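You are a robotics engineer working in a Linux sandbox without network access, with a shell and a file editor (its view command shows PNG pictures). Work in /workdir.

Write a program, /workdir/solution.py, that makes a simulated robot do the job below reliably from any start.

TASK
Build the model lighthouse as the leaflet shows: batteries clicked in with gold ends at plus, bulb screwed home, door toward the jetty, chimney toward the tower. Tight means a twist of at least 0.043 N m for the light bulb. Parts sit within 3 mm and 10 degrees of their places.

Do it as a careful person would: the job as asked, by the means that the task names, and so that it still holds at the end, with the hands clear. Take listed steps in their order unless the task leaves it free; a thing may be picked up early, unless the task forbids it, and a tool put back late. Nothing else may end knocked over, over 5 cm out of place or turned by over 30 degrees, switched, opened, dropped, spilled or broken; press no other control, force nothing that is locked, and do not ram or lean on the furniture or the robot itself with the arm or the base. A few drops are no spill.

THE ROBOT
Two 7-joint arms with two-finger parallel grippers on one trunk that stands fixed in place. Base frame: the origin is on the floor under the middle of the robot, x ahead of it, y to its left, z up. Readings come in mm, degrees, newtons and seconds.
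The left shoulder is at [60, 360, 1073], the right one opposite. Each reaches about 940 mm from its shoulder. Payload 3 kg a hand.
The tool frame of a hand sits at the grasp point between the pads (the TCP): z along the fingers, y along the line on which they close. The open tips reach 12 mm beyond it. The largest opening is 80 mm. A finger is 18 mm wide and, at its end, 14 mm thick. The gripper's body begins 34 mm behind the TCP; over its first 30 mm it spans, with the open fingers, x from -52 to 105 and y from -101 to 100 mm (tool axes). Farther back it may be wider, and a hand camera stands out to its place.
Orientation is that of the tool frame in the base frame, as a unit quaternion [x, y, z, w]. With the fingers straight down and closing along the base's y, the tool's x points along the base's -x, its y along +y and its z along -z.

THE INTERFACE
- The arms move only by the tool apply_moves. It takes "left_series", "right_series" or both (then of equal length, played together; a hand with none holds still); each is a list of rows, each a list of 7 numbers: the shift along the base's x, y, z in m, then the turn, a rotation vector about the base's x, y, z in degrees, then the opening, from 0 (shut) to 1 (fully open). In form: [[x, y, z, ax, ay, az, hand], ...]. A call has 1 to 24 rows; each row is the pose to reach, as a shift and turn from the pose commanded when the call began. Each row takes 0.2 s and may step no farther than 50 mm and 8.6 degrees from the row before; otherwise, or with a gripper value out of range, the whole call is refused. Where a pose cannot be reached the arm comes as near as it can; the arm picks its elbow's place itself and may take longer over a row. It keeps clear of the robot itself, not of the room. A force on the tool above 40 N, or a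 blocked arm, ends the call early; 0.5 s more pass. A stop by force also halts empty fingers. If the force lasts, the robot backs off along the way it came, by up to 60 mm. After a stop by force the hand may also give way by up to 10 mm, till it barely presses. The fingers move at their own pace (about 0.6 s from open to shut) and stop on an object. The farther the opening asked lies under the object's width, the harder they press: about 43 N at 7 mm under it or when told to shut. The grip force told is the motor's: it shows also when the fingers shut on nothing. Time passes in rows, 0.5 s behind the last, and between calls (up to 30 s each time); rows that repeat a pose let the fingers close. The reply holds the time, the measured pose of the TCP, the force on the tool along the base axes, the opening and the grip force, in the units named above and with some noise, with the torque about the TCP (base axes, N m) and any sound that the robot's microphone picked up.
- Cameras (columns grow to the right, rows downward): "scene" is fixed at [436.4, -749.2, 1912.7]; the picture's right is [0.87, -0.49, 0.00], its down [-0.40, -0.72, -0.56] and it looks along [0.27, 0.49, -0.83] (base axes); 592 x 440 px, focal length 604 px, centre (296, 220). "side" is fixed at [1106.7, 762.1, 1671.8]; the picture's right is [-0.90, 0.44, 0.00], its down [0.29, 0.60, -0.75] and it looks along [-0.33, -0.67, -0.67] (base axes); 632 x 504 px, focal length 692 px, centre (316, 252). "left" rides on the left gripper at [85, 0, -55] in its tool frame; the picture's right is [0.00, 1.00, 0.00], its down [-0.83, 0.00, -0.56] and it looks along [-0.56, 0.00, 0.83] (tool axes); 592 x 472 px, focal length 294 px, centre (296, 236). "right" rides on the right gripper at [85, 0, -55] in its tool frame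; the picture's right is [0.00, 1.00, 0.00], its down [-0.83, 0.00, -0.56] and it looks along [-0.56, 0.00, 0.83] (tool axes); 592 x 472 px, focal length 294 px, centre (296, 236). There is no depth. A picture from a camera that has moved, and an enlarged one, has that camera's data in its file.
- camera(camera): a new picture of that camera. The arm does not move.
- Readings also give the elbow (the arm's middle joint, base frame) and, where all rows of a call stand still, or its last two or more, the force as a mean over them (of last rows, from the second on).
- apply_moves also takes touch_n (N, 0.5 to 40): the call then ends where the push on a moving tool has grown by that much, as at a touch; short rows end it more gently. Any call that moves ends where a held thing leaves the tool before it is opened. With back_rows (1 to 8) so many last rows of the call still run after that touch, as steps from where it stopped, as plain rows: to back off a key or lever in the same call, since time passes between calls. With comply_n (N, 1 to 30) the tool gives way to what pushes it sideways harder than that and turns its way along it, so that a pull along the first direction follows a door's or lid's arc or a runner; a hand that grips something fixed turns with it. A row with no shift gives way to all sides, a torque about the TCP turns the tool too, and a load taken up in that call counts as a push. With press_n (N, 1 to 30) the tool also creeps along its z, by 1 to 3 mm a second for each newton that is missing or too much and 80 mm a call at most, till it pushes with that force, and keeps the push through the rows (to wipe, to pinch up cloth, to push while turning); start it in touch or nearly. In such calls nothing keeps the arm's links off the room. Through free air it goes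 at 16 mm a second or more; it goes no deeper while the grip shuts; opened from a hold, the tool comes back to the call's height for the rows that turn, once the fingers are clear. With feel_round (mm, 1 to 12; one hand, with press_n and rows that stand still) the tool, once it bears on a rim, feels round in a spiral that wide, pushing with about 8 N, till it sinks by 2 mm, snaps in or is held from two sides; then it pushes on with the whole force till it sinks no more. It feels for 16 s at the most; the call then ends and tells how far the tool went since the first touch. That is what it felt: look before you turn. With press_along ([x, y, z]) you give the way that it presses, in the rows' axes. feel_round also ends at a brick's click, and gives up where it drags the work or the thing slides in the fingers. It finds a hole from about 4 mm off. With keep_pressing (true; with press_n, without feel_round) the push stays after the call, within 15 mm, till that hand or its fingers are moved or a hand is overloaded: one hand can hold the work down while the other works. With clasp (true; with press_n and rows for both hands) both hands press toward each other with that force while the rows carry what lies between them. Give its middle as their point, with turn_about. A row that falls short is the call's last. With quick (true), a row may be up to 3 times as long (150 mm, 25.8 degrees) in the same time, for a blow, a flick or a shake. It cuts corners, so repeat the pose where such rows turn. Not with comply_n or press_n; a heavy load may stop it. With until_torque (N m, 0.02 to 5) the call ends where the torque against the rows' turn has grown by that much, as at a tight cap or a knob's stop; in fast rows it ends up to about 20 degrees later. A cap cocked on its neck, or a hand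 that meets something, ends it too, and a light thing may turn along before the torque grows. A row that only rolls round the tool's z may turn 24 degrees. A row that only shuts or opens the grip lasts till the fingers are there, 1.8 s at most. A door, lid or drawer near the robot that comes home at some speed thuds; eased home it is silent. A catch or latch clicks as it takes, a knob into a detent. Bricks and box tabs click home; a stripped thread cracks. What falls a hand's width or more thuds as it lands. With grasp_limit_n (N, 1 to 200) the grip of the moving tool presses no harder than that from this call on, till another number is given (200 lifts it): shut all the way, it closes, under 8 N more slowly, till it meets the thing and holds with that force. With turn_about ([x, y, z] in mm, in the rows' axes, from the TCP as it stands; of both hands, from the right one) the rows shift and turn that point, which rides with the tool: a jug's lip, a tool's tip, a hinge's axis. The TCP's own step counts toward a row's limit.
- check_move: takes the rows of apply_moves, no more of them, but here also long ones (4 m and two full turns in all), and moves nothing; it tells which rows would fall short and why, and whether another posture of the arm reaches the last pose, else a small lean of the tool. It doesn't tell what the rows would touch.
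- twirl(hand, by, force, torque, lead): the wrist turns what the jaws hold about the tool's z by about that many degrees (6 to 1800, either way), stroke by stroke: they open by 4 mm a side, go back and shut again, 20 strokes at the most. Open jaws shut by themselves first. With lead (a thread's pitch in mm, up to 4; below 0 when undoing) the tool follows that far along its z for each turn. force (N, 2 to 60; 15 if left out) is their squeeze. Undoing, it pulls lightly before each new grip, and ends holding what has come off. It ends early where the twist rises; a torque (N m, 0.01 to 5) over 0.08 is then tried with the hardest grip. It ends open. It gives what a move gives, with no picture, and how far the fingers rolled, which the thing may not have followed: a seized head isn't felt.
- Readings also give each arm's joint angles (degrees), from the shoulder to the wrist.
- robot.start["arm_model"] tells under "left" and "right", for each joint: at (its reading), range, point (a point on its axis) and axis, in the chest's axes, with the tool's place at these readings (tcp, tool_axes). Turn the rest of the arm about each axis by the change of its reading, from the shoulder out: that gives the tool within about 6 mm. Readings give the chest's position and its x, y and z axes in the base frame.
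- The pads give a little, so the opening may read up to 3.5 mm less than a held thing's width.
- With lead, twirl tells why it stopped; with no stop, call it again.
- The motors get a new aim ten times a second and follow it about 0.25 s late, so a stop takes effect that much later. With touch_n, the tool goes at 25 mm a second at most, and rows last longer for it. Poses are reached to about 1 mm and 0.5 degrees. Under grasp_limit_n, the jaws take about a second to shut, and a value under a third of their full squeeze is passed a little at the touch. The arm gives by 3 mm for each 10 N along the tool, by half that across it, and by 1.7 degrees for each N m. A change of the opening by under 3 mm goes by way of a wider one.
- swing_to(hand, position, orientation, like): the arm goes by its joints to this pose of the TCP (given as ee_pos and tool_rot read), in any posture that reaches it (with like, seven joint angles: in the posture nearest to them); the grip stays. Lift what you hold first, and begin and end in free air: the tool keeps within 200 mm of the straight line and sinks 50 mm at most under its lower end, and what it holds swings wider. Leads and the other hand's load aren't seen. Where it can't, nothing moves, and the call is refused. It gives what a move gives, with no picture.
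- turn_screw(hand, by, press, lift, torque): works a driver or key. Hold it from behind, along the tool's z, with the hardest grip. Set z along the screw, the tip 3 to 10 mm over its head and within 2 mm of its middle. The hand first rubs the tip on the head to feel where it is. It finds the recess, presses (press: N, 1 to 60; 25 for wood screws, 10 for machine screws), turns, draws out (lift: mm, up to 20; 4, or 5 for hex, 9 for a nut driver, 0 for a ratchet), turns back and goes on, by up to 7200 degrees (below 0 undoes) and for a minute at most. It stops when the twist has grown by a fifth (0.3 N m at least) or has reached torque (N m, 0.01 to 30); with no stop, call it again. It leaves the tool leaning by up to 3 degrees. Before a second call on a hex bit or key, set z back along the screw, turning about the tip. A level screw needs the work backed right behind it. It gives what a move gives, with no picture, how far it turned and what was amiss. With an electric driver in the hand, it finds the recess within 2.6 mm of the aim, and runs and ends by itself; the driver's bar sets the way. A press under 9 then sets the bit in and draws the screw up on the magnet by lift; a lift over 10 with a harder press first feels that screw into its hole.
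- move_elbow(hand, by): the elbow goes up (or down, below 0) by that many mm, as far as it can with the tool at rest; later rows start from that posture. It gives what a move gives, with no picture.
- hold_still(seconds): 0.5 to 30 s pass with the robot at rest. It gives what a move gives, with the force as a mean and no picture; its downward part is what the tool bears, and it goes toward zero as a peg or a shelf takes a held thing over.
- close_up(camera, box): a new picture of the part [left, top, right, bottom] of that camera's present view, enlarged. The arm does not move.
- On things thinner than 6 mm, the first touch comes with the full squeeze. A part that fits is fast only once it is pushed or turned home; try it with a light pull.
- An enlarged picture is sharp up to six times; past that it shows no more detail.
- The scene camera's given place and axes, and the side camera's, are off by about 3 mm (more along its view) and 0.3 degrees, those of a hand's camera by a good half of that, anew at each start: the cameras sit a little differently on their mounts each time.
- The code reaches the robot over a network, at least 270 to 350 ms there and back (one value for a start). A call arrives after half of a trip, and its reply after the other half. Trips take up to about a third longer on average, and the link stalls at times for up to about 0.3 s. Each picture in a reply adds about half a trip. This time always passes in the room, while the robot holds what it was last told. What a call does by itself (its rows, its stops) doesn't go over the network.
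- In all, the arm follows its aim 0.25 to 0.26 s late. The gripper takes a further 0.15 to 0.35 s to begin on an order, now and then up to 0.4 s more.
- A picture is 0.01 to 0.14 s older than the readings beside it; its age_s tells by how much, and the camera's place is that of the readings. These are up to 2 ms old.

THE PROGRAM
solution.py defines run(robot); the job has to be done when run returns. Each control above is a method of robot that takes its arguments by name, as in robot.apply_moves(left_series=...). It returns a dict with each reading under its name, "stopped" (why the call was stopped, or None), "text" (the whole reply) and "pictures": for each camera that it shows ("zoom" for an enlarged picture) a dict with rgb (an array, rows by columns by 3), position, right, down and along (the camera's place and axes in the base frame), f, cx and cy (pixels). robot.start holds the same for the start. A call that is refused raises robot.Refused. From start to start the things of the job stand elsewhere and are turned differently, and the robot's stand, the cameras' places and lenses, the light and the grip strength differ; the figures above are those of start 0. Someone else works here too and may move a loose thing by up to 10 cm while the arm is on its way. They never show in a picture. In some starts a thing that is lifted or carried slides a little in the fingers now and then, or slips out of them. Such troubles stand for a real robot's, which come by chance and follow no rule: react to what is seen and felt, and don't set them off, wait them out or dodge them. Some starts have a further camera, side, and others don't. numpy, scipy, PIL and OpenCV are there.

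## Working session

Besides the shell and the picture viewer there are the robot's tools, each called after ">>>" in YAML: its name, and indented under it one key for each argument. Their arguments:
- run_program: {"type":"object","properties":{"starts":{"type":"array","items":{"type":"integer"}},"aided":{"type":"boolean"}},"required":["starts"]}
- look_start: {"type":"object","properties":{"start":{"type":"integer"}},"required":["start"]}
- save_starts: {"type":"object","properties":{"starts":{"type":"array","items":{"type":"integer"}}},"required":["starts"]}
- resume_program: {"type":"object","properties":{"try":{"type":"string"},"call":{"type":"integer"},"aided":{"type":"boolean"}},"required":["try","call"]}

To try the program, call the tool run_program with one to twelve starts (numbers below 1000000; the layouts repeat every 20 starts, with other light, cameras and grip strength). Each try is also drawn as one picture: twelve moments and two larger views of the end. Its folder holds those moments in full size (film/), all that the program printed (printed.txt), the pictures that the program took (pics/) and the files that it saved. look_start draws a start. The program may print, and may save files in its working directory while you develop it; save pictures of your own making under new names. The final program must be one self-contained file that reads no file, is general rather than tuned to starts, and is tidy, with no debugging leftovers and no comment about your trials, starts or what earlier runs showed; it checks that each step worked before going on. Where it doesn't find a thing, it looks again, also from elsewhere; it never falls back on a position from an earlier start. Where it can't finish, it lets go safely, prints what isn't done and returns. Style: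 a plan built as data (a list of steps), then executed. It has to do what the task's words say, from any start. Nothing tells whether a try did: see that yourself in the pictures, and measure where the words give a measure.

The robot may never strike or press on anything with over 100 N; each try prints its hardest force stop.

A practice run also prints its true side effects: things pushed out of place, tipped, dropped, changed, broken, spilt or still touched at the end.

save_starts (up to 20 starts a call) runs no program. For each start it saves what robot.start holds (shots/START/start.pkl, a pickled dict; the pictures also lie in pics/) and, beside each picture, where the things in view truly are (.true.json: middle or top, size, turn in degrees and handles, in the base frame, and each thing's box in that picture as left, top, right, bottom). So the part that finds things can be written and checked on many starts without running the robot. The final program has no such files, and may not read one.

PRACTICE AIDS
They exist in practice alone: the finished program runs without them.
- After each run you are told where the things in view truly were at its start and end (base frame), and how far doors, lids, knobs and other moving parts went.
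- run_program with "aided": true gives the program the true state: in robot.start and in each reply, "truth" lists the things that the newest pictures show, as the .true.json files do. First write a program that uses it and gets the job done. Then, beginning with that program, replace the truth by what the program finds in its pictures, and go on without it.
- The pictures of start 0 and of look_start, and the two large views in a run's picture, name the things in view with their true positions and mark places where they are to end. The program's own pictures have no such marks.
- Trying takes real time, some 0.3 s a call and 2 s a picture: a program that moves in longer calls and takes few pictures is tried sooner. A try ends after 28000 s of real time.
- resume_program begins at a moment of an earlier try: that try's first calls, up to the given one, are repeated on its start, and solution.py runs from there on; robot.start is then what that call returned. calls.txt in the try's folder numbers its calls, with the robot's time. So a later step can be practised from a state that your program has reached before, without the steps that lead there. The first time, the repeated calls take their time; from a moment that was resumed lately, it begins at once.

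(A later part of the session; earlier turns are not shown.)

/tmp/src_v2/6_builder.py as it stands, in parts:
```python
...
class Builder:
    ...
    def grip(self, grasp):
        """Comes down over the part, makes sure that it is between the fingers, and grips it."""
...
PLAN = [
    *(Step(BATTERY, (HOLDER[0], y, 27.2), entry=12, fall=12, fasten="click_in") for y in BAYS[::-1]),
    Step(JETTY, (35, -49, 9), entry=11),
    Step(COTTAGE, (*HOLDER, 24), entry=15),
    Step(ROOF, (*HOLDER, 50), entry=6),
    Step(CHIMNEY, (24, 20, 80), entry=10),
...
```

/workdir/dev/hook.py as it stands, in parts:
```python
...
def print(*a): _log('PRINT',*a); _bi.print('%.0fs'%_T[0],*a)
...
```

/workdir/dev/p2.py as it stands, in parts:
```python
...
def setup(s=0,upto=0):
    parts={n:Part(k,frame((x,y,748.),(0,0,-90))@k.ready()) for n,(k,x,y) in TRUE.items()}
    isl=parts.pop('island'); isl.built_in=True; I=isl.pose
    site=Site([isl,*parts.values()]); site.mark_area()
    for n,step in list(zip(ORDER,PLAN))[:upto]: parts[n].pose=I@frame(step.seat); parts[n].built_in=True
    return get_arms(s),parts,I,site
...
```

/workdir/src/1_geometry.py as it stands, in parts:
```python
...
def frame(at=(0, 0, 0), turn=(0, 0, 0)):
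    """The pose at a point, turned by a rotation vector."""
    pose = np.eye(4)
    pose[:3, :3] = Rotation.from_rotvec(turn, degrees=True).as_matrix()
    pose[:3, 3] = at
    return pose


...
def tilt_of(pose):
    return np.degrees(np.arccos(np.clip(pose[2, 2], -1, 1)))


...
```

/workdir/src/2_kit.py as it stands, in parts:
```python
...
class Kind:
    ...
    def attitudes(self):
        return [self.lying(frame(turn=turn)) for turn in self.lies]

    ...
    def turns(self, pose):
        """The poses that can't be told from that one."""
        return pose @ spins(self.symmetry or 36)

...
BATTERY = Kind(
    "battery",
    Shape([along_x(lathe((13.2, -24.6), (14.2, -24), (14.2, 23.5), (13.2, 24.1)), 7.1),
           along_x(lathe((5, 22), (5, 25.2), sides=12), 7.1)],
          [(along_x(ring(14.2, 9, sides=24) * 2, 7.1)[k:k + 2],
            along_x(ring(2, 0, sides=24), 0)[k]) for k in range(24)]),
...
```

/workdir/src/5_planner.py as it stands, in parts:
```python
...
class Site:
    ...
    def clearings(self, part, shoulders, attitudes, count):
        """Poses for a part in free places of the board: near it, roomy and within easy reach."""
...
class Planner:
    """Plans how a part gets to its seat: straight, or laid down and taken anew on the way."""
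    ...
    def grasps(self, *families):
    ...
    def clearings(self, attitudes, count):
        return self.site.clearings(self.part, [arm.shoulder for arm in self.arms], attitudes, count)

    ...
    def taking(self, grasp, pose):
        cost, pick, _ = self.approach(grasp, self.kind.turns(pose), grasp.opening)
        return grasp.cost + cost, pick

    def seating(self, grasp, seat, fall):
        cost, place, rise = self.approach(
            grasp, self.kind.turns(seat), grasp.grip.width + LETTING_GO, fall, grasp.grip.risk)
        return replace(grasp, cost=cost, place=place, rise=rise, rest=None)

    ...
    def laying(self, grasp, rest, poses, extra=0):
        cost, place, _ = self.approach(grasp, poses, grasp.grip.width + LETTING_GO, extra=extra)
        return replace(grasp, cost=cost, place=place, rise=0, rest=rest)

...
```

```bash
cd /workdir; cat src/6_builder.py; cat dev/hook.py; cat dev/p2.py
```

```text
# ---------------------------------------------------------------- building

SURE = 0.55         # the share of its edges from which a fit is believed
ATTEMPTS = 4
HOVER = 60
SWAY = 18           # the room left for a part to slide or swing in the fingers
VIEWPOINTS = [(700, 200, 1040), (680, 370, 1000), (720, 90, 980), (560, 250, 1040)]
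TABLE_HEIGHTS = (750, 720, 780, 690, 810)

# How far a pose may be off: shifts along x, y, z, and turns about them.
ON_THE_LEVEL = (4, 4, 0, 0, 0, 6)
ANYHOW = (4, 4, 5, 7, 7, 6)
IN_HAND = (2.5, 0.4, 2.5, 1, 6, 1)
SLID = (7, 0.4, 7, 1, 7, 1)
SEATED = (1, 1, 2.5, 2, 2, 2)


@dataclass(frozen=True)
class Step:
    """A part, its seat in the island's frame, and how it is made fast there."""
    kind: Kind
    seat: tuple
    entry: float        # how high over the seat it begins to engage
    fall: float = 0     # how high over the seat it may be let go
    fasten: str = ""


def refine(view, kind, guess, spread, axes=np.eye(4)):
    spread = np.multiply(spread, [1, 1, 1, 1, 1, kind.alike(guess) > 0])
    return locate(view, kind.shape, guess, spread, axes)


def refine_widely(view, kind, guess, spread):
    """Refines a pose within the spread, or beyond it where that fits clearly better."""
    pose, agreement = refine(view, kind, guess, spread)
    if agreement < 0.72:
        other, better = refine(view, kind, guess, ANYHOW)
        if better > agreement + 0.12 and norm(other[:3, 3] - guess[:3, 3]) < 25:
            return other, better
    return pose, agreement


class Builder:
    def __init__(self, robot, plan):
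        self.arms = [Arm(robot, side) for side in ("right", "left")]
        self.needed = Counter(step.kind for step in plan)
        self.site = None
        self.held = None        # the grasp, while a hand holds a part
        self.seating = None     # the last grasp by which this step's part went to its seat
        self.shunned = []       # (arm, tool pose) of this step's picks that failed

    # Moving about.

    def travel(self, arm, goal):
        """Brings a hand to a pose, with the other one out of the way."""
        for other in self.arms:
            if other is not arm and not other.resting:
                self.move(other, other.rest)
        self.move(arm, goal)

    def move(self, arm, goal):
        """Follows the straight line to a pose, rising just as far as things on the way need."""
        if self.site is None:
            arm.go(goal)
            return
        path = [arm.pose, *arm.line(arm.pose, goal, 24)]
        boxes, lowest = hand_boxes(0, arm.width if self.held else WIDEST), HAND_CORNERS
        cloud = self.site.cloud(without=self.held and self.held.part)
        if self.held:
            load = apply(self.held.hold, self.held.part.kind.shape.cloud)
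            boxes, lowest = np.r_[boxes, [[load.min(0) - SWAY, load.max(0) + SWAY]]], np.r_[lowest, load]
        heights = maximum_filter1d([
            pose[2, 3] + max(0, headroom(pose, boxes, cloud, 12), self.site.sunk(apply(pose, lowest)) + 30)
            for pose in path], 3)
        heights = np.minimum(np.maximum.accumulate(heights), np.maximum.accumulate(heights[::-1])[::-1])
        arm.go(*(raised(pose, z - pose[2, 3]) for pose, z in zip(path, heights)), goal)

    # Finding things.

    def close_up(self, arm, kind, pose, without=None):
        middle, radius = apply(pose, kind.shape.middle), kind.shape.radius + 12
        return arm.view(middle, radius, self.site.screens(arm.eye, middle, radius, without))

    def look(self, arm, part, guess, spread):
        """Updates a part's pose from a close-up; forgets the part if it isn't near the guess."""
        view = self.close_up(arm, part.kind, guess, without=part)
        pose, agreement = refine_widely(view, part.kind, guess, spread)
        if agreement < SURE:
            self.site.forget(part)
            raise Trouble("it isn't where it should be")
        part.pose = pose

    def identify(self, arm, kind, guess):
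        """Adds a part of that kind to the site, if its edges and colours are near the guess."""
        view = self.close_up(arm, kind, guess)
        turns = [guess, guess @ spin(180)] if kind.symmetry == 1 else [guess]
        fits = [refine_widely(view, kind, turn, ON_THE_LEVEL) for turn in turns]
        qualities = [agreement * view.colouring(kind, pose) for pose, agreement in fits]
        part = Part(kind, fits[np.argmax(qualities)][0])
        if (max(qualities) >= SURE and part.cloud[:, 2].min() > self.site.floor - 12
                and all(norm(part.middle - other.middle) > 10 for other in self.site.parts)):
            self.site.parts.append(part)

    def viewpoints(self):
        """Brings the hands in turn over the table; gives each with its picture."""
        for (x, y, z), arm in itertools.product(VIEWPOINTS, self.arms):
            self.travel(arm, tool_pose((x, y * arm.sign, z), -180 * arm.sign, tilt=20))
            yield arm, arm.view()

    def find_island(self):
        for arm, view in self.viewpoints():
            for height in TABLE_HEIGHTS:
                for guess in view.spot(ISLAND, frame((0, 0, height)), [], 1, 0.2):
                    close = arm.view(apply(guess, (0, 0, 42)), 130)
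                    pose, agreement = refine(close, ISLAND, guess, (5, 5, 8, 0, 0, 3))
                    if agreement > 0.48:
                        self.site = Site(pose)
                        return
        raise Trouble("the island is nowhere to be seen")

    def calibrate(self, arm):
        """Finds how the hand's camera sits, and the island, by viewing that from several sides."""
        island, views = self.site.island.pose, []
        target = apply(island, (0, 0, 42))
        for yaw, lean in ((-180, 35), (-180, 12), (-90, 12), (0, 12), (80, 12)):
            pose = (spin(heading(target - arm.shoulder)) @ frame(turn=(0, -lean, 0))
                    @ spin(arm.sign * yaw) @ FINGERS_DOWN)
            self.travel(arm, frame(target - 190 * pose[:3, 2]) @ pose)
            views.append(arm.view(target, 105))

        def moved(x):
            return island @ frame(x[:3], (0, 0, x[3])), frame(x[4:7], x[7:])

        sights = [(view, ISLAND.shape, lambda x, view=view: inv(view.pose @ moved(x)[1]) @ moved(x)[0])
                  for view in views]
        numbers, agreement = fit(sights, [10, 10, 10, 3, 2, 2, 2, 0.4, 0.4, 0.4], np.zeros(10),
                                 reaches=(6, 4, 3, 2, 1, 0.6, 0.4))
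        if agreement < 0.5:
            raise Trouble(f"the {arm.side} hand's views of the island don't agree")
        self.site.island.pose, correction = moved(numbers)
        arm.lens = arm.lens @ correction

    def follow_island(self, arm):
        """Takes up a shift of the island, if the hand has a good sight of it."""
        island = self.site.island
        view = self.close_up(arm, ISLAND, island.pose, without=island)
        pose, agreement = refine(view, ISLAND, island.pose, (2, 2, 0, 0, 0, 1))
        if agreement >= SURE:
            self.site.move_island(pose)

    def missing(self, kind):
        return self.needed[kind] - sum(part.kind is kind for part in self.site.parts)

    def scan(self, arm, view, kind, level=0, fallen=False):
        """Looks for missing parts of a kind in a picture, on the board or that much above it."""
        taken = [part for part in self.site.parts if not (level and part.built_in)]
        for attitude in kind.attitudes()[:None if fallen else 1]:
            if self.missing(kind):
                attitude = raised(attitude, self.site.floor + level)
                for guess in view.spot(kind, attitude, taken, 2 + fallen, 0.2 if fallen else 0.28):
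                    if self.missing(kind):
                        self.identify(arm, kind, guess)

    def survey(self, wanted):
        """Finds the loose parts anew, going from viewpoint to viewpoint for the kinds wanted."""
        self.site.parts = [part for part in self.site.parts if part.built_in]
        for number, (arm, view) in enumerate(self.viewpoints()):
            for kind in KINDS:
                self.scan(arm, view, kind)
            if number or len(wanted) == 1:
                for kind, level in itertools.product(wanted, (0, 9, 24)):
                    if not self.site.loose(kind):
                        self.scan(arm, view, kind, level, fallen=True)
            if not any(map(self.missing, KINDS)) or number and all(map(self.site.loose, wanted)):
                return

    def prepare(self):
        self.find_island()
        for arm in self.arms:
            self.calibrate(arm)
        self.survey(list(self.needed))
        self.site.mark_area()

    # Handling a part.

    def grip(self, grasp):
        """Comes down over the part, makes sure that it is between the fingers, and grips it."""
        arm, part, width = grasp.arm, grasp.part, grasp.grip.width
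        arm.opening = min(width + grasp.grip.gap, WIDEST)
        self.travel(arm, grasp.tool(grasp.pick, HOVER))
        self.look(arm, part, grasp.pick, ON_THE_LEVEL)
        grasp.pick = part.pose
        tool = grasp.tool(grasp.pick)
        self.shunned.append((arm, tool))
        arm.settle(raised(tool, part.cloud[:, 2].max() + 4 - apply(tool, FINGERTIPS)[:, 2].min()))
        touched = arm.go(tool, stride=5, touch_n=4)
        self.look(arm, part, grasp.pick, ON_THE_LEVEL)
        if touched:
            raise Trouble("the fingers met something on their way down")
        if norm(part.middle - apply(grasp.pick, part.kind.shape.middle)) > 3.5:
            raise Trouble("it has shifted")
        arm.set_opening(0, grasp_limit_n=part.kind.squeeze)
        if arm.width > width + 1.5:
            arm.set_opening(arm.width + LETTING_GO)
            arm.lift(1.5)
            arm.set_opening(0)
        if not -3.5 < arm.width - width < 1.5:
            raise Trouble(f"the fingers shut to {arm.width:.0f} mm, not to {width:.0f} mm")
        self.shunned.pop()
        centring = (arm.pose[:3, 3] - tool[:3, 3]) @ tool[:3, 1] * tool[:3, 1]
        grasp.hold, self.held = inv(arm.pose) @ frame(centring) @ grasp.pick, grasp

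    def check_hold(self):
        """Measures how the part sits in the fingers."""
        grasp, arm, part = self.held, self.held.arm, self.held.part
        view = self.close_up(arm, part.kind, arm.pose @ grasp.hold, without=part)
        axes = spin(arm.stance(arm.pose)[3])
        pose, agreement = refine(view, part.kind, arm.pose @ grasp.hold, IN_HAND, axes)
        if agreement < 0.72:
            other, better = max((refine(view, part.kind, arm.pose @ frame(turn=(0, swing, 0)) @ grasp.hold,
                                        SLID, axes) for swing in range(-90, 91, 15)),
                                key=lambda result: result[1])
            if better > agreement + 0.1:
                pose, agreement = other, better
        if agreement < SURE:
            raise Trouble("it doesn't sit in the fingers as it was taken")
        grasp.hold, part.pose = inv(arm.pose) @ pose, pose

    def insert(self, step):
        """Carries the held part over its seat and lowers it until it has engaged."""
        grasp, arm = self.held, self.held.arm
        self.seating, within = grasp, inv(self.site.island.pose) @ grasp.place
        arm.lift(20)
        self.travel(arm, grasp.tool(grasp.place, step.entry + 12 + SWAY))
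        for shift in ((0, 0), (0, 0), (1, 0), (-1, 0), (0, 1), (0, -1)):
            self.check_hold()
            goal = frame((*shift, 0)) @ grasp.tool(self.site.island.pose @ within)
            arm.settle(raised(goal, step.entry + 4))
            arm.go(raised(goal, grasp.rise or -1), stride=2.5, touch_n=6, comply_n=1.5)
            if arm.pose[2, 3] - goal[2, 3] < max(step.entry - 2.5, grasp.rise + 1.5):
                return
            arm.go(raised(goal, step.entry + 12 + SWAY), stride=10)
            grasp.part.pose = arm.pose @ grasp.hold
            self.follow_island(arm)
        raise Trouble("it doesn't go into its seat")

    def let_go(self):
        grasp, self.held = self.held, None
        grasp.part.pose = grasp.arm.pose @ grasp.hold
        grasp.arm.set_opening(grasp.grip.width + LETTING_GO)
        grasp.arm.lift(HOVER - 15)

    def set_down(self, pose):
        """Lowers the held part to a pose on the board and lets it go."""
        grasp = self.held
        self.travel(grasp.arm, grasp.tool(pose, 25))
        grasp.arm.go(grasp.tool(pose, -2), stride=3, touch_n=4)
        self.let_go()
        grasp.part.pose = pose

    def free_hands(self):
        """Puts back what is held, and raises the hands clear of the kit."""
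        if self.held and self.held.arm.holds(self.held.grip.width):
            with suppress(Trouble):
                self.set_down(self.held.pick)
        if self.held:
            self.site.forget(self.held.part)
            self.held = None
        for arm in self.arms:
            if arm.opening == 0:
                arm.set_opening(arm.width + LETTING_GO)
            if not arm.resting:
                arm.lift(30)

    # The steps.

    def seat(self, step):
        return self.site.island.pose @ frame(step.seat)

    def is_in(self, step, part, play=2):
        """Whether the part is in its seat, or at most by play above it."""
        off = inv(self.seat(step)) @ part.pose
        period = 360 / max(part.kind.symmetry, 1)
        twist = abs((heading(off[:, 0]) + period / 2) % period - period / 2) * (part.kind.symmetry > 0)
        slack = 1 if play <= 2 else 2
        return (norm(off[:2, 3]) < 2.2 * slack and -2 < off[2, 3] < play
                and max(tilt_of(off), twist) < 7 * slack)

    def bring(self, step):
        """Takes a part of the step's kind to its seat, by way of a handier place if need be."""
        seat, parts = self.seat(step), self.site.loose(step.kind)
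        options = [plan_seating(self.site, self.arms, part, seat, step.fall, self.shunned)
                   for part in parts]
        grasp = cheapest(filter(None, options))
        if grasp is None or grasp.cost > 16:
            shift = cheapest(filter(None, (
                plan_shift(self.site, self.arms, part, seat, step.fall, self.shunned) for part in parts)))
            if shift:
                self.grip(shift)
                shift.arm.lift(20)
                self.set_down(shift.place)
                self.look(shift.arm, shift.part, shift.place, ON_THE_LEVEL)
                self.shunned.clear()
                grasp = plan_seating(self.site, self.arms, shift.part, seat, step.fall)
        if grasp is None:
            raise Trouble("no hand can take it from where it lies to its seat")
        self.grip(grasp)
        self.insert(step)
        return grasp.part

    def click_in(self, step, part):
        """Lets the battery go over its clips and presses it home with the shut fingertips."""
        arm = self.seating.arm
        home = min((self.seat(step) @ tool_pose((0, 0, BATTERY.shape.high[2] + 12), yaw)
                    for yaw in (0, 180)), key=lambda pose: norm(turn_between(arm.pose, pose)))
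        if self.held:
            self.let_go()
            self.look(arm, part, raised(self.seat(step), 3), SEATED)
            if not self.is_in(step, part, play=7):
                raise Trouble("it doesn't lie on its clips")
        else:
            self.travel(arm, raised(home, HOVER))
        arm.opening = 0
        arm.settle(raised(home, 12))
        for force in (8, 14):
            arm.go(raised(home, -4), stride=2, touch_n=force)
            if arm.pose[2, 3] - home[2, 3] < 1.2:
                arm.lift(HOVER - 15)
                return
        raise Trouble("it doesn't click into its clips")

    def screw_in(self, step, part):
        """Turns the bulb, gripped along its axis, until it is tight."""
        if self.held and (norm(self.held.hold[:2, 3]) > 2.5 or tilt_of(self.held.hold) < 173):
            self.let_go()
            self.look(self.seating.arm, part, part.pose, SEATED)
        if not self.held:
            part.pose = frame(np.r_[self.seat(step)[:2, 3], part.pose[2, 3]])
            self.seating = plan_seating(self.site, self.arms, part, self.seat(step), 0) or self.seating
            self.grip(self.seating)
        arm, self.held = self.seating.arm, None
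        part.pose = self.seat(step)
        if not any(arm.twirl(by=1440, force=10, torque=0.075, lead=1.8) for _ in range(4)):
            raise Trouble("it doesn't get tight")
        arm.lift(HOVER - 15)

    def find_again(self, step, attempt):
        """Looks for the step's part: in its seat if it got that far, else all over the table."""
        if self.seating and not self.site.loose(step.kind):
            arm, part = self.seating.arm, Part(step.kind, self.seat(step))
            self.travel(arm, self.seating.tool(self.seating.place, self.seating.rise + HOVER))
            with suppress(Trouble):
                self.look(arm, part, raised(part.pose, 3), SEATED)
                self.site.parts.append(part)
        parts = self.site.loose(step.kind)
        if not parts or attempt % 3 == 0 and not any(self.is_in(step, part, 7) for part in parts):
            self.survey([step.kind])
        if not self.site.loose(step.kind):
            raise Trouble("it is nowhere to be seen")

    def try_step(self, step):
        play = 7 if step.fasten else 2
        part = next((part for part in self.site.loose(step.kind)
                     if self.seating and self.is_in(step, part, play)), None) or self.bring(step)
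        if step.fasten:
            getattr(self, step.fasten)(step, part)
        elif self.held:
            self.let_go()
        self.look(self.seating.arm, part, self.seat(step), SEATED)
        if not self.is_in(step, part):
            raise Trouble("it doesn't sit right in its seat")
        part.pose, part.built_in = self.seat(step), True

    def build(self, step):
        self.seating, self.shunned = None, []
        for attempt in range(1, ATTEMPTS + 1):
            try:
                if attempt > 1:
                    self.free_hands()
                self.find_again(step, attempt)
                self.try_step(step)
                return
            except Trouble as trouble:
                print(f"{step.kind.name}, attempt {attempt}: {trouble}")
        raise Trouble(f"gave up on the {step.kind.name}")

    def withdraw(self):
        self.free_hands()
        for arm in self.arms:
            if not arm.resting:
                self.move(arm, arm.rest)


# ---------------------------------------------------------------- the plan

PLAN = [
    *(Step(BATTERY, (HOLDER[0], y, 27.2), entry=12, fall=12, fasten="click_in") for y in BAYS[::-1]),
    Step(JETTY, (35, -49, 9), entry=11),
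    Step(COTTAGE, (*HOLDER, 24), entry=15),
    Step(ROOF, (*HOLDER, 50), entry=6),
    Step(CHIMNEY, (24, 20, 80), entry=10),
    *(Step(kind, (*POST, 24 + 24 * k), entry=130 - 24 * k, fall=80) for k, kind in enumerate(DRUMS)),
    Step(GALLERY, (*POST, 144), entry=10, fall=4),
    Step(BULB, (*POST, 145.8), entry=8.2, fasten="screw_in"),
    Step(LANTERN, (*POST, 151.3), entry=25),
    Step(DOME, (*POST, 178.6), entry=7),
]


def run(robot):
    builder, to_do = Builder(robot, PLAN), list(PLAN)
    try:
        builder.prepare()
        while to_do:
            builder.build(to_do[0])
            to_do.pop(0)
    except (Trouble, robot.Refused) as trouble:
        print(f"Stopped: {trouble}")
    with suppress(Trouble, robot.Refused):
        builder.withdraw()
    if to_do:
        print("Not done: " + ", ".join(step.kind.name for step in to_do))
    else:
        print("The lighthouse is built.")


# ======== development logging
import time as _time, pickle as _pickle, traceback as _tb, builtins as _bi
np.set_printoptions(precision=1, suppress=True, linewidth=200)
_L=open('log.txt','w'); _N=[0]; _T=[0.0]; _CALL=[0]
def _log(*a): _bi.print('%.0f/%d'%(_T[0],_CALL[0]),*a,file=_L,flush=True)
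def print(*a): _log('PRINT',*a); _bi.print('%.0fs'%_T[0],*a)
_locate=locate
def locate(view,shape,guess,spread,axes=np.eye(4),*a,**k):
    kind=[x for x in KINDS+[ISLAND] if x.shape is shape][0]
    t=_time.process_time(); pose,q=_locate(view,shape,guess,spread,axes,*a,**k); _N[0]+=1
    im=np.ascontiguousarray(view.image[:,:,::-1]).astype(np.uint8)
    try:
        for u in view.outline(kind.shape,inv(view.pose)@pose)[1]: cv2.circle(im,tuple(np.round(u*16).astype(int).tolist()),14,(255,0,255),-1,cv2.LINE_AA,4)
    except Trouble: pass
    cv2.putText(im,'%d %s %.2f'%(_N[0],kind.name,q),(3,20),0,0.7,(0,255,255),2)
    cv2.imwrite('o%03d.jpg'%_N[0],im)
    import sys; f=sys._getframe(2)
    while f.f_code.co_name in('refine_widely','look'): f=f.f_back
    who=f.f_code.co_name
    R=axes[:3,:3].T
    _log('  LOC',_N[0],who,kind.name,'q%.2f c%.2f'%(q,view.colouring(kind,pose)),pose[:3,3],'d',R@(apply(pose,kind.shape.middle)-apply(guess,kind.shape.middle)),R@turn_between(guess,pose),'%.1fs'%(_time.process_time()-t))
    return pose,q
_note=Arm.note
def _n(self,reply):
    _note(self,reply); _T[0]=reply['time_s']
    ex=[l[:90] for l in reply['text'].split('\n') if l.strip() and not l.startswith(('left_','right_','chest','time_s','left joints','right joints'))]
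    import sys; f=sys._getframe(1); names=[]
    while f and len(names)<4: names.append(f.f_code.co_name); f=f.f_back
    _log('    mv',self.side[0],'<'.join(n for n in names if n not in('play','go')),self.stance(self.pose),'F',reply[self.side+'_contact_force'],'w',self.width,*ex)
Arm.note=_n
_grip=Builder.grip
def _c(self,g):
    _log('PLAN',g.part.kind.name,g.arm.side,g.grip.width,'cost %.1f rise %.1f'%(g.cost,g.rise),g.arm.stance(g.pick@inv(g.hold)),g.arm.stance(g.place@inv(g.hold))); return _grip(self,g)
Builder.grip=_c
_cal=Builder.calibrate
def _k(self,arm):
    _cal(self,arm); P=self.site.island.pose; _log('CAL',arm.side,P[:3,3],'%.2f'%heading(P[:,0]),arm.lens[:3,3])
Builder.calibrate=_k
_view=Arm.view; _V=[]
def _v(self,around=None,radius=0,screens=()):
    v=_view(self,around,radius,screens); _V.append((_N[0]+1,self.side,v.pose,v.f,v.centre,self.pose,self.width)); return v
Arm.view=_v
_run=run
_TR={}
class _Spy:
    def __init__(s,r): s._r=r; s.start=r.start; s.Refused=r.Refused; s.n=0
    def __getattr__(s,name):
        def f(**k):
            r=getattr(s._r,name)(**k); s.n+=1; _CALL[0]=s.n
            for t in r.get('truth') or []:
                key=t['name']+('' if t['name']!='battery' else str(t['centre']))
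                val=(t.get('centre'),t.get('yaw'),t.get('tilt'))
                if 'pictures' in r and r['pictures'] and _TR.get(key)!=val: _TR[key]=val; _log('  TRUE',t['name'],*val)
            return r
        return f
def run(robot):
    try: _run(_Spy(robot))
    except Exception: _log(_tb.format_exc()); raise
    finally: _pickle.dump(_V,open('views.pkl','wb')); _log('cpu %.0f'%_time.process_time())
import sys,time,pickle; sys.path[:0]=['/workdir']
exec(''.join(open('/workdir/src/'+f).read() for f in sorted(__import__('os').listdir('/workdir/src')) if f.endswith('.py')))
np.set_printoptions(precision=1,suppress=True,linewidth=170)
TRUE=dict(cottage=(COTTAGE,845,-290),roof=(ROOF,755,-292),chimney=(CHIMNEY,687,-355),jetty=(JETTY,683,-280),d1=(DRUMS[0],850,95),d2=(DRUMS[1],760,30),d3=(DRUMS[2],825,170),d4=(DRUMS[3],760,108),d5=(DRUMS[4],747,175),gallery=(GALLERY,850,8),lantern=(LANTERN,840,-390),dome=(DOME,765,-392),bat1=(BATTERY,690,40),bat2=(BATTERY,690,130),bulb=(BULB,695,-415),island=(ISLAND,740,-120))
ORDER=['bat1','bat2','jetty','cottage','roof','chimney','d1','d2','d3','d4','d5','gallery','bulb','lantern','dome']
from functools import cache
@cache
def get_arms(s):
    class R: pass
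    R.start=pickle.load(open(f'/workdir/shots/{s}/start.pkl','rb'))
    return [Arm(R,h) for h in('right','left')]
def setup(s=0,upto=0):
    parts={n:Part(k,frame((x,y,748.),(0,0,-90))@k.ready()) for n,(k,x,y) in TRUE.items()}
    isl=parts.pop('island'); isl.built_in=True; I=isl.pose
    site=Site([isl,*parts.values()]); site.mark_area()
    for n,step in list(zip(ORDER,PLAN))[:upto]: parts[n].pose=I@frame(step.seat); parts[n].built_in=True
    return get_arms(s),parts,I,site
def desc(g):
    if g is None: return 'None'
    a,b=g.arm.stance(g.tool(g.pick)),g.arm.stance(g.tool(g.place))
    return f"{g.arm.side[0]} w{g.grip.width:.0f}/{g.grip.low:.0f} c{g.cost:.1f} y{a[3]:.0f}>{b[3]:.0f} t{a[5]:.0f}>{b[5]:.0f} ro{a[4]:.0f}>{b[4]:.0f} r{g.rise:.0f} " + ('seat' if g.rest is None else f"to {g.rest[:2,3]} tilt {tilt_of(g.place):.0f}>{tilt_of(g.rest):.0f}")
if __name__=='__main__':
  arms,parts,I,site=setup(int(sys.argv[1]) if len(sys.argv)>1 else 0)
  for n,step in zip(ORDER,PLAN):
    seat=I@frame(step.seat)
    for k in range(4):
        t=time.process_time(); g=Planner(site,arms,parts[n]).next_move(seat,step.fall); t1=time.process_time()
        g.arm.pose=g.tool(g.pick,20); g.arm.width=g.grip.width
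        R=np.array(route(site,g.arm,g.tool(g.place,25 if g.rest is not None else step.entry+22),g))
        print(f'{n:8s}','%.1fs'%(t1-t),desc(g),'| route %.1fs n%d z mean %.0f max %.0f'%(time.process_time()-t1,len(R),(R@g.hold)[:,2,3].mean()-748,(R@g.hold)[:,2,3].max()-748))
        if g.rest is None: break
        parts[n].pose=g.rest
    parts[n].pose=seat; parts[n].built_in=True
```

View /workdir/start0/pics/000_scene.png

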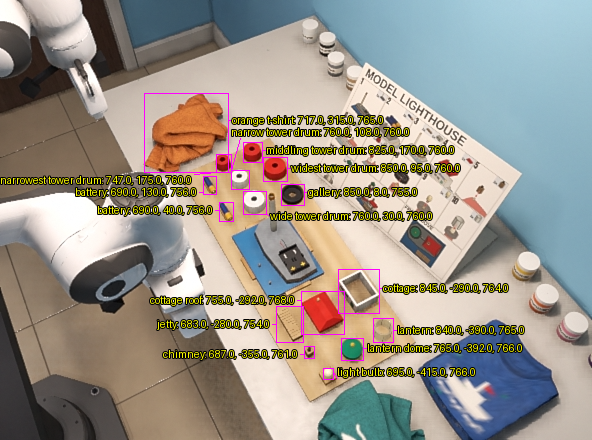

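```bash
cd /workdir; python3 dev/p2.py; cat lg.sh st.py; cat dev/sub.py; ls /workdir | head -50
```

```text
bat1     0.8s r w14/5 c27.9 y90>90 t-0>-0 ro0>0 r6 seat | route 1.7s n19 z mean 97 max 181
bat2     0.5s r w14/5 c34.2 y90>90 t-15>-15 ro0>0 r11 seat | route 1.9s n24 z mean 96 max 174
jetty    0.2s r w74/3 c4.0 y0>0 t-0>-0 ro0>0 r0 seat | route 0.0s n10 z mean 52 max 54
cottage  0.3s r w56/14 c4.0 y90>90 t-0>-0 ro0>0 r0 seat | route 1.2s n12 z mean 67 max 71
roof     0.1s r w58/8 c4.0 y90>90 t-0>-0 ro0>0 r0 seat | route 1.2s n11 z mean 73 max 80
chimney  0.1s r w14/9 c1.0 y90>90 t-0>-0 ro0>0 r0 seat | route 1.5s n16 z mean 73 max 119
d1       0.5s l w56/11 c8.3 y-200>-170 t33>33 ro0>0 r74 seat | route 2.3s n14 z mean 161 max 221
d2       1.3s l w51/11 c5.8 y-60>-50 t-22>-22 ro0>0 r54 seat | route 0.0s n9 z mean 186 max 199
d3       0.2s l w46/11 c3.7 y-140>-190 t22>22 ro0>0 r30 seat | route 2.1s n18 z mean 135 max 204
d4       0.3s l w41/11 c2.5 y-110>-190 t22>22 ro0>0 r6 seat | route 2.3s n13 z mean 140 max 201
d5       0.0s l w36/11 c2.2 y-80>-190 t22>22 ro0>0 r0 seat | route 2.0s n20 z mean 104 max 206
gallery  0.7s l w6/8 c18.3 y-210>-110 t33>33 ro0>0 r0 to [771.  132.1] tilt 0>0 | route 1.7s n17 z mean 27 max 74
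gallery  0.1s l w54/3 c2.2 y-110>-190 t22>22 ro0>0 r0 seat | route 2.3s n15 z mean 136 max 207
bulb     0.0s r w18/15 c6.4 y-60>70 t-0>-0 ro0>0 r0 seat | route 2.6s n26 z mean 101 max 189
lantern  0.2s r w38/15 c2.4 y-10>70 t-8>-8 ro0>0 r0 seat | route 2.6s n25 z mean 111 max 209
dome     0.1s r w44/6 c2.8 y40>150 t8>8 ro0>0 r0 seat | route 2.9s n23 z mean 126 max 224
#!/bin/bash
# lg.sh RUN START [from-regex] [n lines] : condensed log
f=$(ls -d /workdir/runs/$(printf %03d $1)_start$2)/log.txt
grep -v -E 'mv . (move|settle)' $f | sed -e 's/[a-z]* joints allow.*\]//' -e 's/the force on the tool changed by.*/TOUCH/' -e 's/stopped in row [0-9]* ([a-z]* hand): //' | awk -v r="${3:-.}" 'f||$0~r{f=1;print}' | head -${4:-100} | cut -c1-190
# st.py RUN : one line per notable event
import sys,glob,re
for d in sorted(glob.glob('/workdir/runs/%03d_start*'%int(sys.argv[1])),key=lambda d:int(d.split('start')[1])):
    print('==',d.split('_')[1])
    for l in open(d+'/log.txt'):
        a=[[float(x) for x in m.split()] for m in re.findall(r'\[([-0-9. ]+)\]',l)]
        if 'PRINT' in l and 'built' not in l or 'Traceback' in l: print('  ',l.strip()[:130])
        elif 'check_hold' in l and float(l.split(' q')[1][:4])>0.55 and (max(map(abs,a[1]))>1.5 or max(map(abs,a[2]))>3): print('  ',l.strip()[:130])
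def sub(p,*pairs):
    p='/workdir/'+p; s=open(p).read()
    for a,b in pairs:
        assert s.count(a)==1,(s.count(a),a)
        s=s.replace(a,b)
    open(p,'w').write(s)
build.sh
dev
lg.sh
log.txt
lv.py
mont.py
om.py
pics
runs
shots
solution.py
src
st.py
start0
v
```

```bash
cd /workdir; python3 st.py 22 | cut -c1-150 | head -90
```

```text
== start8
   464/225 PRINT middling drum, attempt 1: it isn't where it should be
== start9
   607/301 PRINT gallery, attempt 1: the fingers met something on their way down
== start10
   146/65 PRINT battery, attempt 1: the right arm stopped: stopped in row 7 (right hand): the held thing left the tool; the commanded
   519/253 PRINT wide drum, attempt 1: it has shifted
   530/256 PRINT wide drum, attempt 2: it isn't where it should be
   822/389 PRINT gallery, attempt 1: the left arm stopped: stopped in row 8 (left hand): the held thing left the tool; the commanded 
== start11
   740/365 PRINT bulb, attempt 1: it doesn't go into its seat
   828/419   LOC 116 check_hold bulb q0.73 c0.56 [761.5 -67.4 934.7] d [ 1.1 -0.   2. ] [-0.   0.6 -0. ] 0.2s
   837/425 PRINT bulb, attempt 2: it doesn't go into its seat
   960/495 PRINT bulb, attempt 3: it doesn't go into its seat
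   1078/569 PRINT bulb, attempt 4: it doesn't go into its seat
   1078/569 PRINT Stopped: gave up on the bulb
   1104/578 PRINT Not done: bulb, lantern, dome
== start13
   582/278   LOC 66 check_hold narrowest drum q0.78 c1.00 [759.2 -68.5 932. ] d [-0.5 -0.  -1.5] [-0.2 -3.2 -0. ] 0.2s
== start15
   379/184   LOC 51 check_hold widest drum q0.99 c1.00 [761.5 -68.1 928.4] d [-1.8 -0.  -3.4] [ 0.3 -0.7  0. ] 0.3s
== start16
   246/121 PRINT cottage, attempt 1: it isn't where it should be
   278/139 PRINT cottage, attempt 2: no hand can take it from where it lies to its seat
   317/158 PRINT cottage, attempt 3: no hand can take it from where it lies to its seat
   321/159 PRINT cottage, attempt 4: no hand can take it from where it lies to its seat
   321/159 PRINT Stopped: gave up on the cottage
   328/161 PRINT Not done: cottage, roof, chimney, widest drum, wide drum, middling drum, narrow drum, narrowest drum, gallery, bulb,
== start17
   191/86 PRINT battery, attempt 1: the right arm stopped: stopped in row 21 (right hand): the held thing left the tool; the commande
   233/109   LOC 34 check_hold jetty q0.95 c1.00 [ 690.6 -155.8  795.8] d [-0.2  0.  -2.9] [ 0.1  3.  -0.1] 0.2s
   248/116 PRINT cottage, attempt 1: it isn't where it should be
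   281/134 PRINT cottage, attempt 2: no hand can take it from where it lies to its seat
   322/153 PRINT cottage, attempt 3: no hand can take it from where it lies to its seat
   327/154 PRINT cottage, attempt 4: no hand can take it from where it lies to its seat
   327/154 PRINT Stopped: gave up on the cottage
   335/156 PRINT Not done: cottage, roof, chimney, widest drum, wide drum, middling drum, narrow drum, narrowest drum, gallery, bulb,
== start18
   189/89 PRINT battery, attempt 1: the right arm stopped: stopped in row 7 (right hand): the held thing left the tool; the commanded
   213/102 PRINT battery, attempt 2: it doesn't sit right in its seat
   227/109 PRINT battery, attempt 3: it doesn't sit right in its seat
   242/117 PRINT battery, attempt 4: it doesn't sit right in its seat
   242/117 PRINT Stopped: gave up on the battery
   253/121 PRINT Not done: battery, jetty, cottage, roof, chimney, widest drum, wide drum, middling drum, narrow drum, narrowest drum
== start19
   198/90 PRINT battery, attempt 1: the right arm stopped: stopped in row 13 (right hand): the held thing left the tool; the commande
   220/101 PRINT battery, attempt 2: it doesn't sit right in its seat
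   235/109 PRINT battery, attempt 3: it doesn't sit right in its seat
   249/116 PRINT battery, attempt 4: it doesn't sit right in its seat
   249/116 PRINT Stopped: gave up on the battery
   260/120 PRINT Not done: battery, jetty, cottage, roof, chimney, widest drum, wide drum, middling drum, narrow drum, narrowest drum
```

```bash
cd /workdir; for s in 10 17 18 19; do echo == $s; f=$(ls -d runs/022_start$s)/log.txt; grep -B7 -m1 'held thing left' $f | grep -v TRUE | cut -c1-170 | tail -6; done
```

```text
== 10
137/60     mv r settle<grip [690.1  40.4 779.4  89.8   0.    0. ] F [-0.8, -0.5, -0.6] w 27.7
139/61     mv r grip<_c [690.7  41.4 766.2  89.8   0.    0. ] F [0.3, 0.1, -0.1] w 27.7
139/62   LOC 23 grip battery q0.92 c1.00 [690.1  39.9 748.8] d [-0.2 -0.   0. ] [-0.  -0.   0.3] 0.2s
142/63     mv r set_opening<grip<_c [690.2  41.5 766.5  89.8   0.2   0. ] F [-3.6, -0.1, 2.2] w 12.8
144/64     mv r lift<insert [691.4  40.2 786.1  89.8   0.    0. ] F [-0.3, 0.0, 0.0] w 12.8
146/65     mv r move<travel [706.    3.3 926.4  89.8  -0.6  -0.2] F [-0.2, 0.5, 1.4] w 0.0 stopped in row 7 (right hand): the held thing left the tool; the commanded pose
== 17
178/81     mv r settle<grip [689.5 129.4 780.2  90.4   0.3 -14.6] F [0.2, 0.2, -0.2] w 27.8
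180/82     mv r grip<_c [689.5 129.2 766.5  90.    0.  -15.3] F [0.0, -0.5, 0.4] w 27.8
180/83   LOC 29 grip battery q0.77 c0.40 [689.5 132.  748.3] d [-0.3  1.1  0. ] [-0.  -0.   0.4] 0.3s
184/84     mv r set_opening<grip<_c [689.6 129.2 766.7  90.    0.  -15.3] F [0.4, 1.3, -0.3] w 13.2
185/85     mv r lift<insert [690.1 128.4 785.8  90.    0.  -15.3] F [0.7, -0.2, 0.4] w 13.2
191/86     mv r move<travel [ 745.8 -163.7  836.8   89.7    0.   -15.1] F [0.5, -0.6, 0.1] w 0.0 stopped in row 21 (right hand): the held thing left the tool; the command
== 18
181/84     mv r settle<grip [689.5 129.4 779.4  90.5   0.3 -15. ] F [-0.2, 0.1, -0.6] w 28.1
182/85     mv r grip<_c [690.1 129.1 767.5  90.   -0.2 -15. ] F [0.0, 0.3, 0.0] w 28.1
182/86   LOC 27 grip battery q0.88 c0.40 [689.9 132.8 748. ] d [0.  1.8 0. ] [-0.   0.   0.4] 0.2s
185/87     mv r set_opening<grip<_c [689.9 129.1 767.4  90.   -0.2 -14.9] F [-0.3, 0.0, -0.2] w 12.7
187/88     mv r lift<insert [690.  129.  787.5  90.   -0.2 -14.9] F [-0.3, -0.9, -0.5] w 12.7
189/89     mv r move<travel [708.8  32.3 854.9  90.   -0.3 -15.1] F [-1.4, -0.7, 2.3] w 0.1 stopped in row 7 (right hand): the held thing left the tool; the commanded pos
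== 19
188/85     mv r settle<grip [690.1 129.  780.2  90.5  -0.1 -14.9] F [0.4, 0.0, 0.1] w 28.1
190/86     mv r grip<_c [690.5 129.8 767.5  90.3   0.4 -15.2] F [0.3, 0.0, 0.2] w 28.1
190/87   LOC 27 grip battery q0.89 c0.40 [690.3 131.  748.3] d [-0.1  0.5  0. ] [ 0.   0.  -0.1] 0.3s
193/88     mv r set_opening<grip<_c [690.1 129.9 767.5  90.3   0.4 -15.2] F [-0.5, -0.3, -0.3] w 12.9
195/89     mv r lift<insert [690.7 129.1 788.5  90.3   0.4 -15.2] F [0.6, 0.6, 0.3] w 12.9
198/90     mv r move<travel [726.1 -45.7 970.8  90.2   0.3 -14.8] F [0.6, -0.1, 0.4] w 0.0 heard: thud stopped in row 13 (right hand): the held thing left the tool; the c
```

```bash
cd /workdir; cat > dev/p3.py <<'E'
exec(open('/workdir/dev/p2.py').read().split("if __name__")[0])
for upto,n in((0,'bat1'),(1,'bat2')):
    arms,parts,I,site=setup(0,upto); step=PLAN[upto]; seat=I@frame(step.seat)
    P=Planner(site,arms,parts[n]); G=P.grasps(plain_holds)
    rests=P.clearings(BATTERY.attitudes(),6); print(len(rests),sorted({tuple(r[:2,3].round()) for r in rests}))
    for g in G:
        s=P.seating(g,seat,17); t=P.taking(g,parts[n].pose)[0]
        tk=min(P.taking(g,r)[0] for r in rests); ly=min(P.laying(g,r,BATTERY.turns(r)).cost for r in rests)
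        if min(s.cost,t)<99: print(g.arm.side[0],g.grip.width,g.grip.low,'%.0f'%tilt_of(g.hold),'take %.1f seat %.1f rise %.1f retake %.1f lay %.1f'%(t,s.cost,s.rise,tk,ly))
E
python3 dev/p3.py | awk 'NR<70'
```

```text
2 [(np.float64(715.0), np.float64(84.0))]
r 14.2 1.5 180 take inf seat 3.0 rise 13.6 retake inf lay inf
r 14.2 1.5 172 take inf seat 3.2 rise 13.1 retake inf lay inf
r 14.2 1.5 172 take inf seat 3.5 rise 13.1 retake inf lay inf
r 14.2 1.5 165 take inf seat 4.0 rise 13.0 retake inf lay 6.4
r 14.2 5 158 take inf seat 26.4 rise 2.3 retake inf lay inf
r 14.2 5 180 take 5.0 seat 22.2 rise 10.1 retake inf lay inf
r 14.2 5 172 take 6.3 seat 22.5 rise 9.6 retake inf lay inf
r 14.2 5 172 take 7.6 seat 22.7 rise 9.6 retake inf lay 6.8
r 14.2 5 165 take 7.8 seat inf rise 0.0 retake inf lay inf
r 14.2 5 165 take 6.1 seat 23.2 rise 9.5 retake 9.3 lay 6.3
r 14.2 5 158 take 6.6 seat 23.8 rise 9.9 retake inf lay inf
r 49.8 2 180 take 0.2 seat inf rise 0.0 retake inf lay inf
r 49.8 2 172 take 0.6 seat inf rise 0.0 retake 3.2 lay 3.2
r 49.8 2 172 take 2.5 seat inf rise 0.0 retake 3.3 lay 3.3
r 49.8 2 165 take 0.8 seat inf rise 0.0 retake 2.0 lay 2.0
r 49.8 2 158 take 1.1 seat inf rise 0.0 retake 2.1 lay 2.1
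r 49.8 2 152 take 1.4 seat inf rise 0.0 retake 2.4 lay 2.4
r 49.8 2 147 take 1.6 seat inf rise 0.0 retake 2.6 lay 2.6
r 49.8 2 180 take 0.1 seat inf rise 0.0 retake inf lay inf
r 49.8 2 172 take 2.1 seat inf rise 0.0 retake 3.2 lay 3.2
r 49.8 2 172 take 0.6 seat inf rise 0.0 retake 3.3 lay 3.3
r 49.8 2 165 take 1.1 seat inf rise 0.0 retake 2.4 lay 2.4
r 49.8 2 158 take 1.8 seat inf rise 0.0 retake 2.8 lay 2.8
l 14.2 5 180 take 5.0 seat inf rise 0.0 retake inf lay inf
l 14.2 5 172 take 7.3 seat inf rise 0.0 retake inf lay 4.3
l 14.2 5 172 take 5.6 seat inf rise 0.0 retake inf lay 4.6
l 14.2 5 165 take 5.6 seat inf rise 0.0 retake 7.6 lay 4.6
l 14.2 5 165 take 6.1 seat inf rise 0.0 retake inf lay inf
l 14.2 5 158 take 5.9 seat inf rise 0.0 retake 7.9 lay 4.9
l 14.2 5 158 take 8.6 seat inf rise 0.0 retake inf lay inf
l 49.8 2 180 take 0.3 seat inf rise 0.0 retake 1.0 lay 1.0
l 49.8 2 172 take 0.6 seat inf rise 0.0 retake 1.4 lay 1.4
l 49.8 2 172 take 0.8 seat inf rise 0.0 retake 1.6 lay 1.6
l 49.8 2 165 take 0.9 seat inf rise 0.0 retake 1.9 lay 1.9
l 49.8 2 165 take 2.9 seat inf rise 0.0 retake 2.1 lay 2.1
l 49.8 2 158 take 1.2 seat inf rise 0.0 retake 2.2 lay 2.2
l 49.8 2 152 take 1.4 seat inf rise 0.0 retake 2.5 lay 2.5
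l 49.8 2 147 take 1.6 seat inf rise 0.0 retake 2.7 lay 2.7
l 49.8 2 180 take 0.1 seat inf rise 0.0 retake 1.0 lay 1.0
l 49.8 2 172 take 0.4 seat inf rise 0.0 retake 1.4 lay 1.4
l 49.8 2 172 take 0.6 seat inf rise 0.0 retake 1.6 lay 1.6
l 49.8 2 165 take 2.2 seat inf rise 0.0 retake 1.9 lay 1.9
l 49.8 2 165 take 1.1 seat inf rise 0.0 retake 2.1 lay 2.1
l 49.8 2 158 take 1.7 seat inf rise 0.0 retake 2.8 lay 2.8
3 [(np.float64(707.0), np.float64(84.0))]
r 14.2 1.5 180 take inf seat 4.7 rise 16.7 retake inf lay 5.0
r 14.2 1.5 172 take inf seat 5.7 rise 15.1 retake inf lay 3.6
r 14.2 1.5 172 take inf seat 5.3 rise 16.9 retake inf lay 3.8
r 14.2 1.5 165 take inf seat 6.3 rise 14.7 retake 7.9 lay 3.2
r 14.2 5 158 take inf seat 28.1 rise 9.8 retake 6.1 lay 3.1
r 14.2 5 180 take inf seat 23.9 rise 13.2 retake 9.9 lay 4.9
r 14.2 5 172 take inf seat 24.4 rise 13.7 retake 8.6 lay 3.6
r 14.2 5 172 take 10.2 seat 24.6 rise 13.4 retake 8.5 lay 3.7
r 14.2 5 165 take 7.6 seat 25.2 rise 13.9 retake 7.8 lay 3.2
r 14.2 5 158 take 7.3 seat 25.5 rise 13.0 retake 6.7 lay 3.7
r 49.8 2 172 take 2.7 seat inf rise 0.0 retake inf lay inf
r 49.8 2 165 take 1.7 seat inf rise 0.0 retake inf lay inf
r 49.8 2 158 take 1.1 seat inf rise 0.0 retake inf lay inf
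r 49.8 2 152 take 1.8 seat inf rise 0.0 retake inf lay inf
r 49.8 2 147 take 2.4 seat inf rise 0.0 retake inf lay inf
r 49.8 2 172 take 2.9 seat inf rise 0.0 retake inf lay inf
r 49.8 2 165 take 2.1 seat inf rise 0.0 retake inf lay inf
r 49.8 2 158 take 1.8 seat inf rise 0.0 retake inf lay inf
l 14.2 5 180 take 5.0 seat inf rise 0.0 retake 7.0 lay 2.0
l 14.2 5 172 take 7.3 seat inf rise 0.0 retake 4.4 lay 1.4
l 14.2 5 172 take 6.0 seat inf rise 0.0 retake 4.9 lay 1.9
l 14.2 5 165 take 5.6 seat inf rise 0.0 retake 5.0 lay 2.0
l 14.2 5 165 take 8.0 seat inf rise 0.0 retake 5.8 lay 2.8
```

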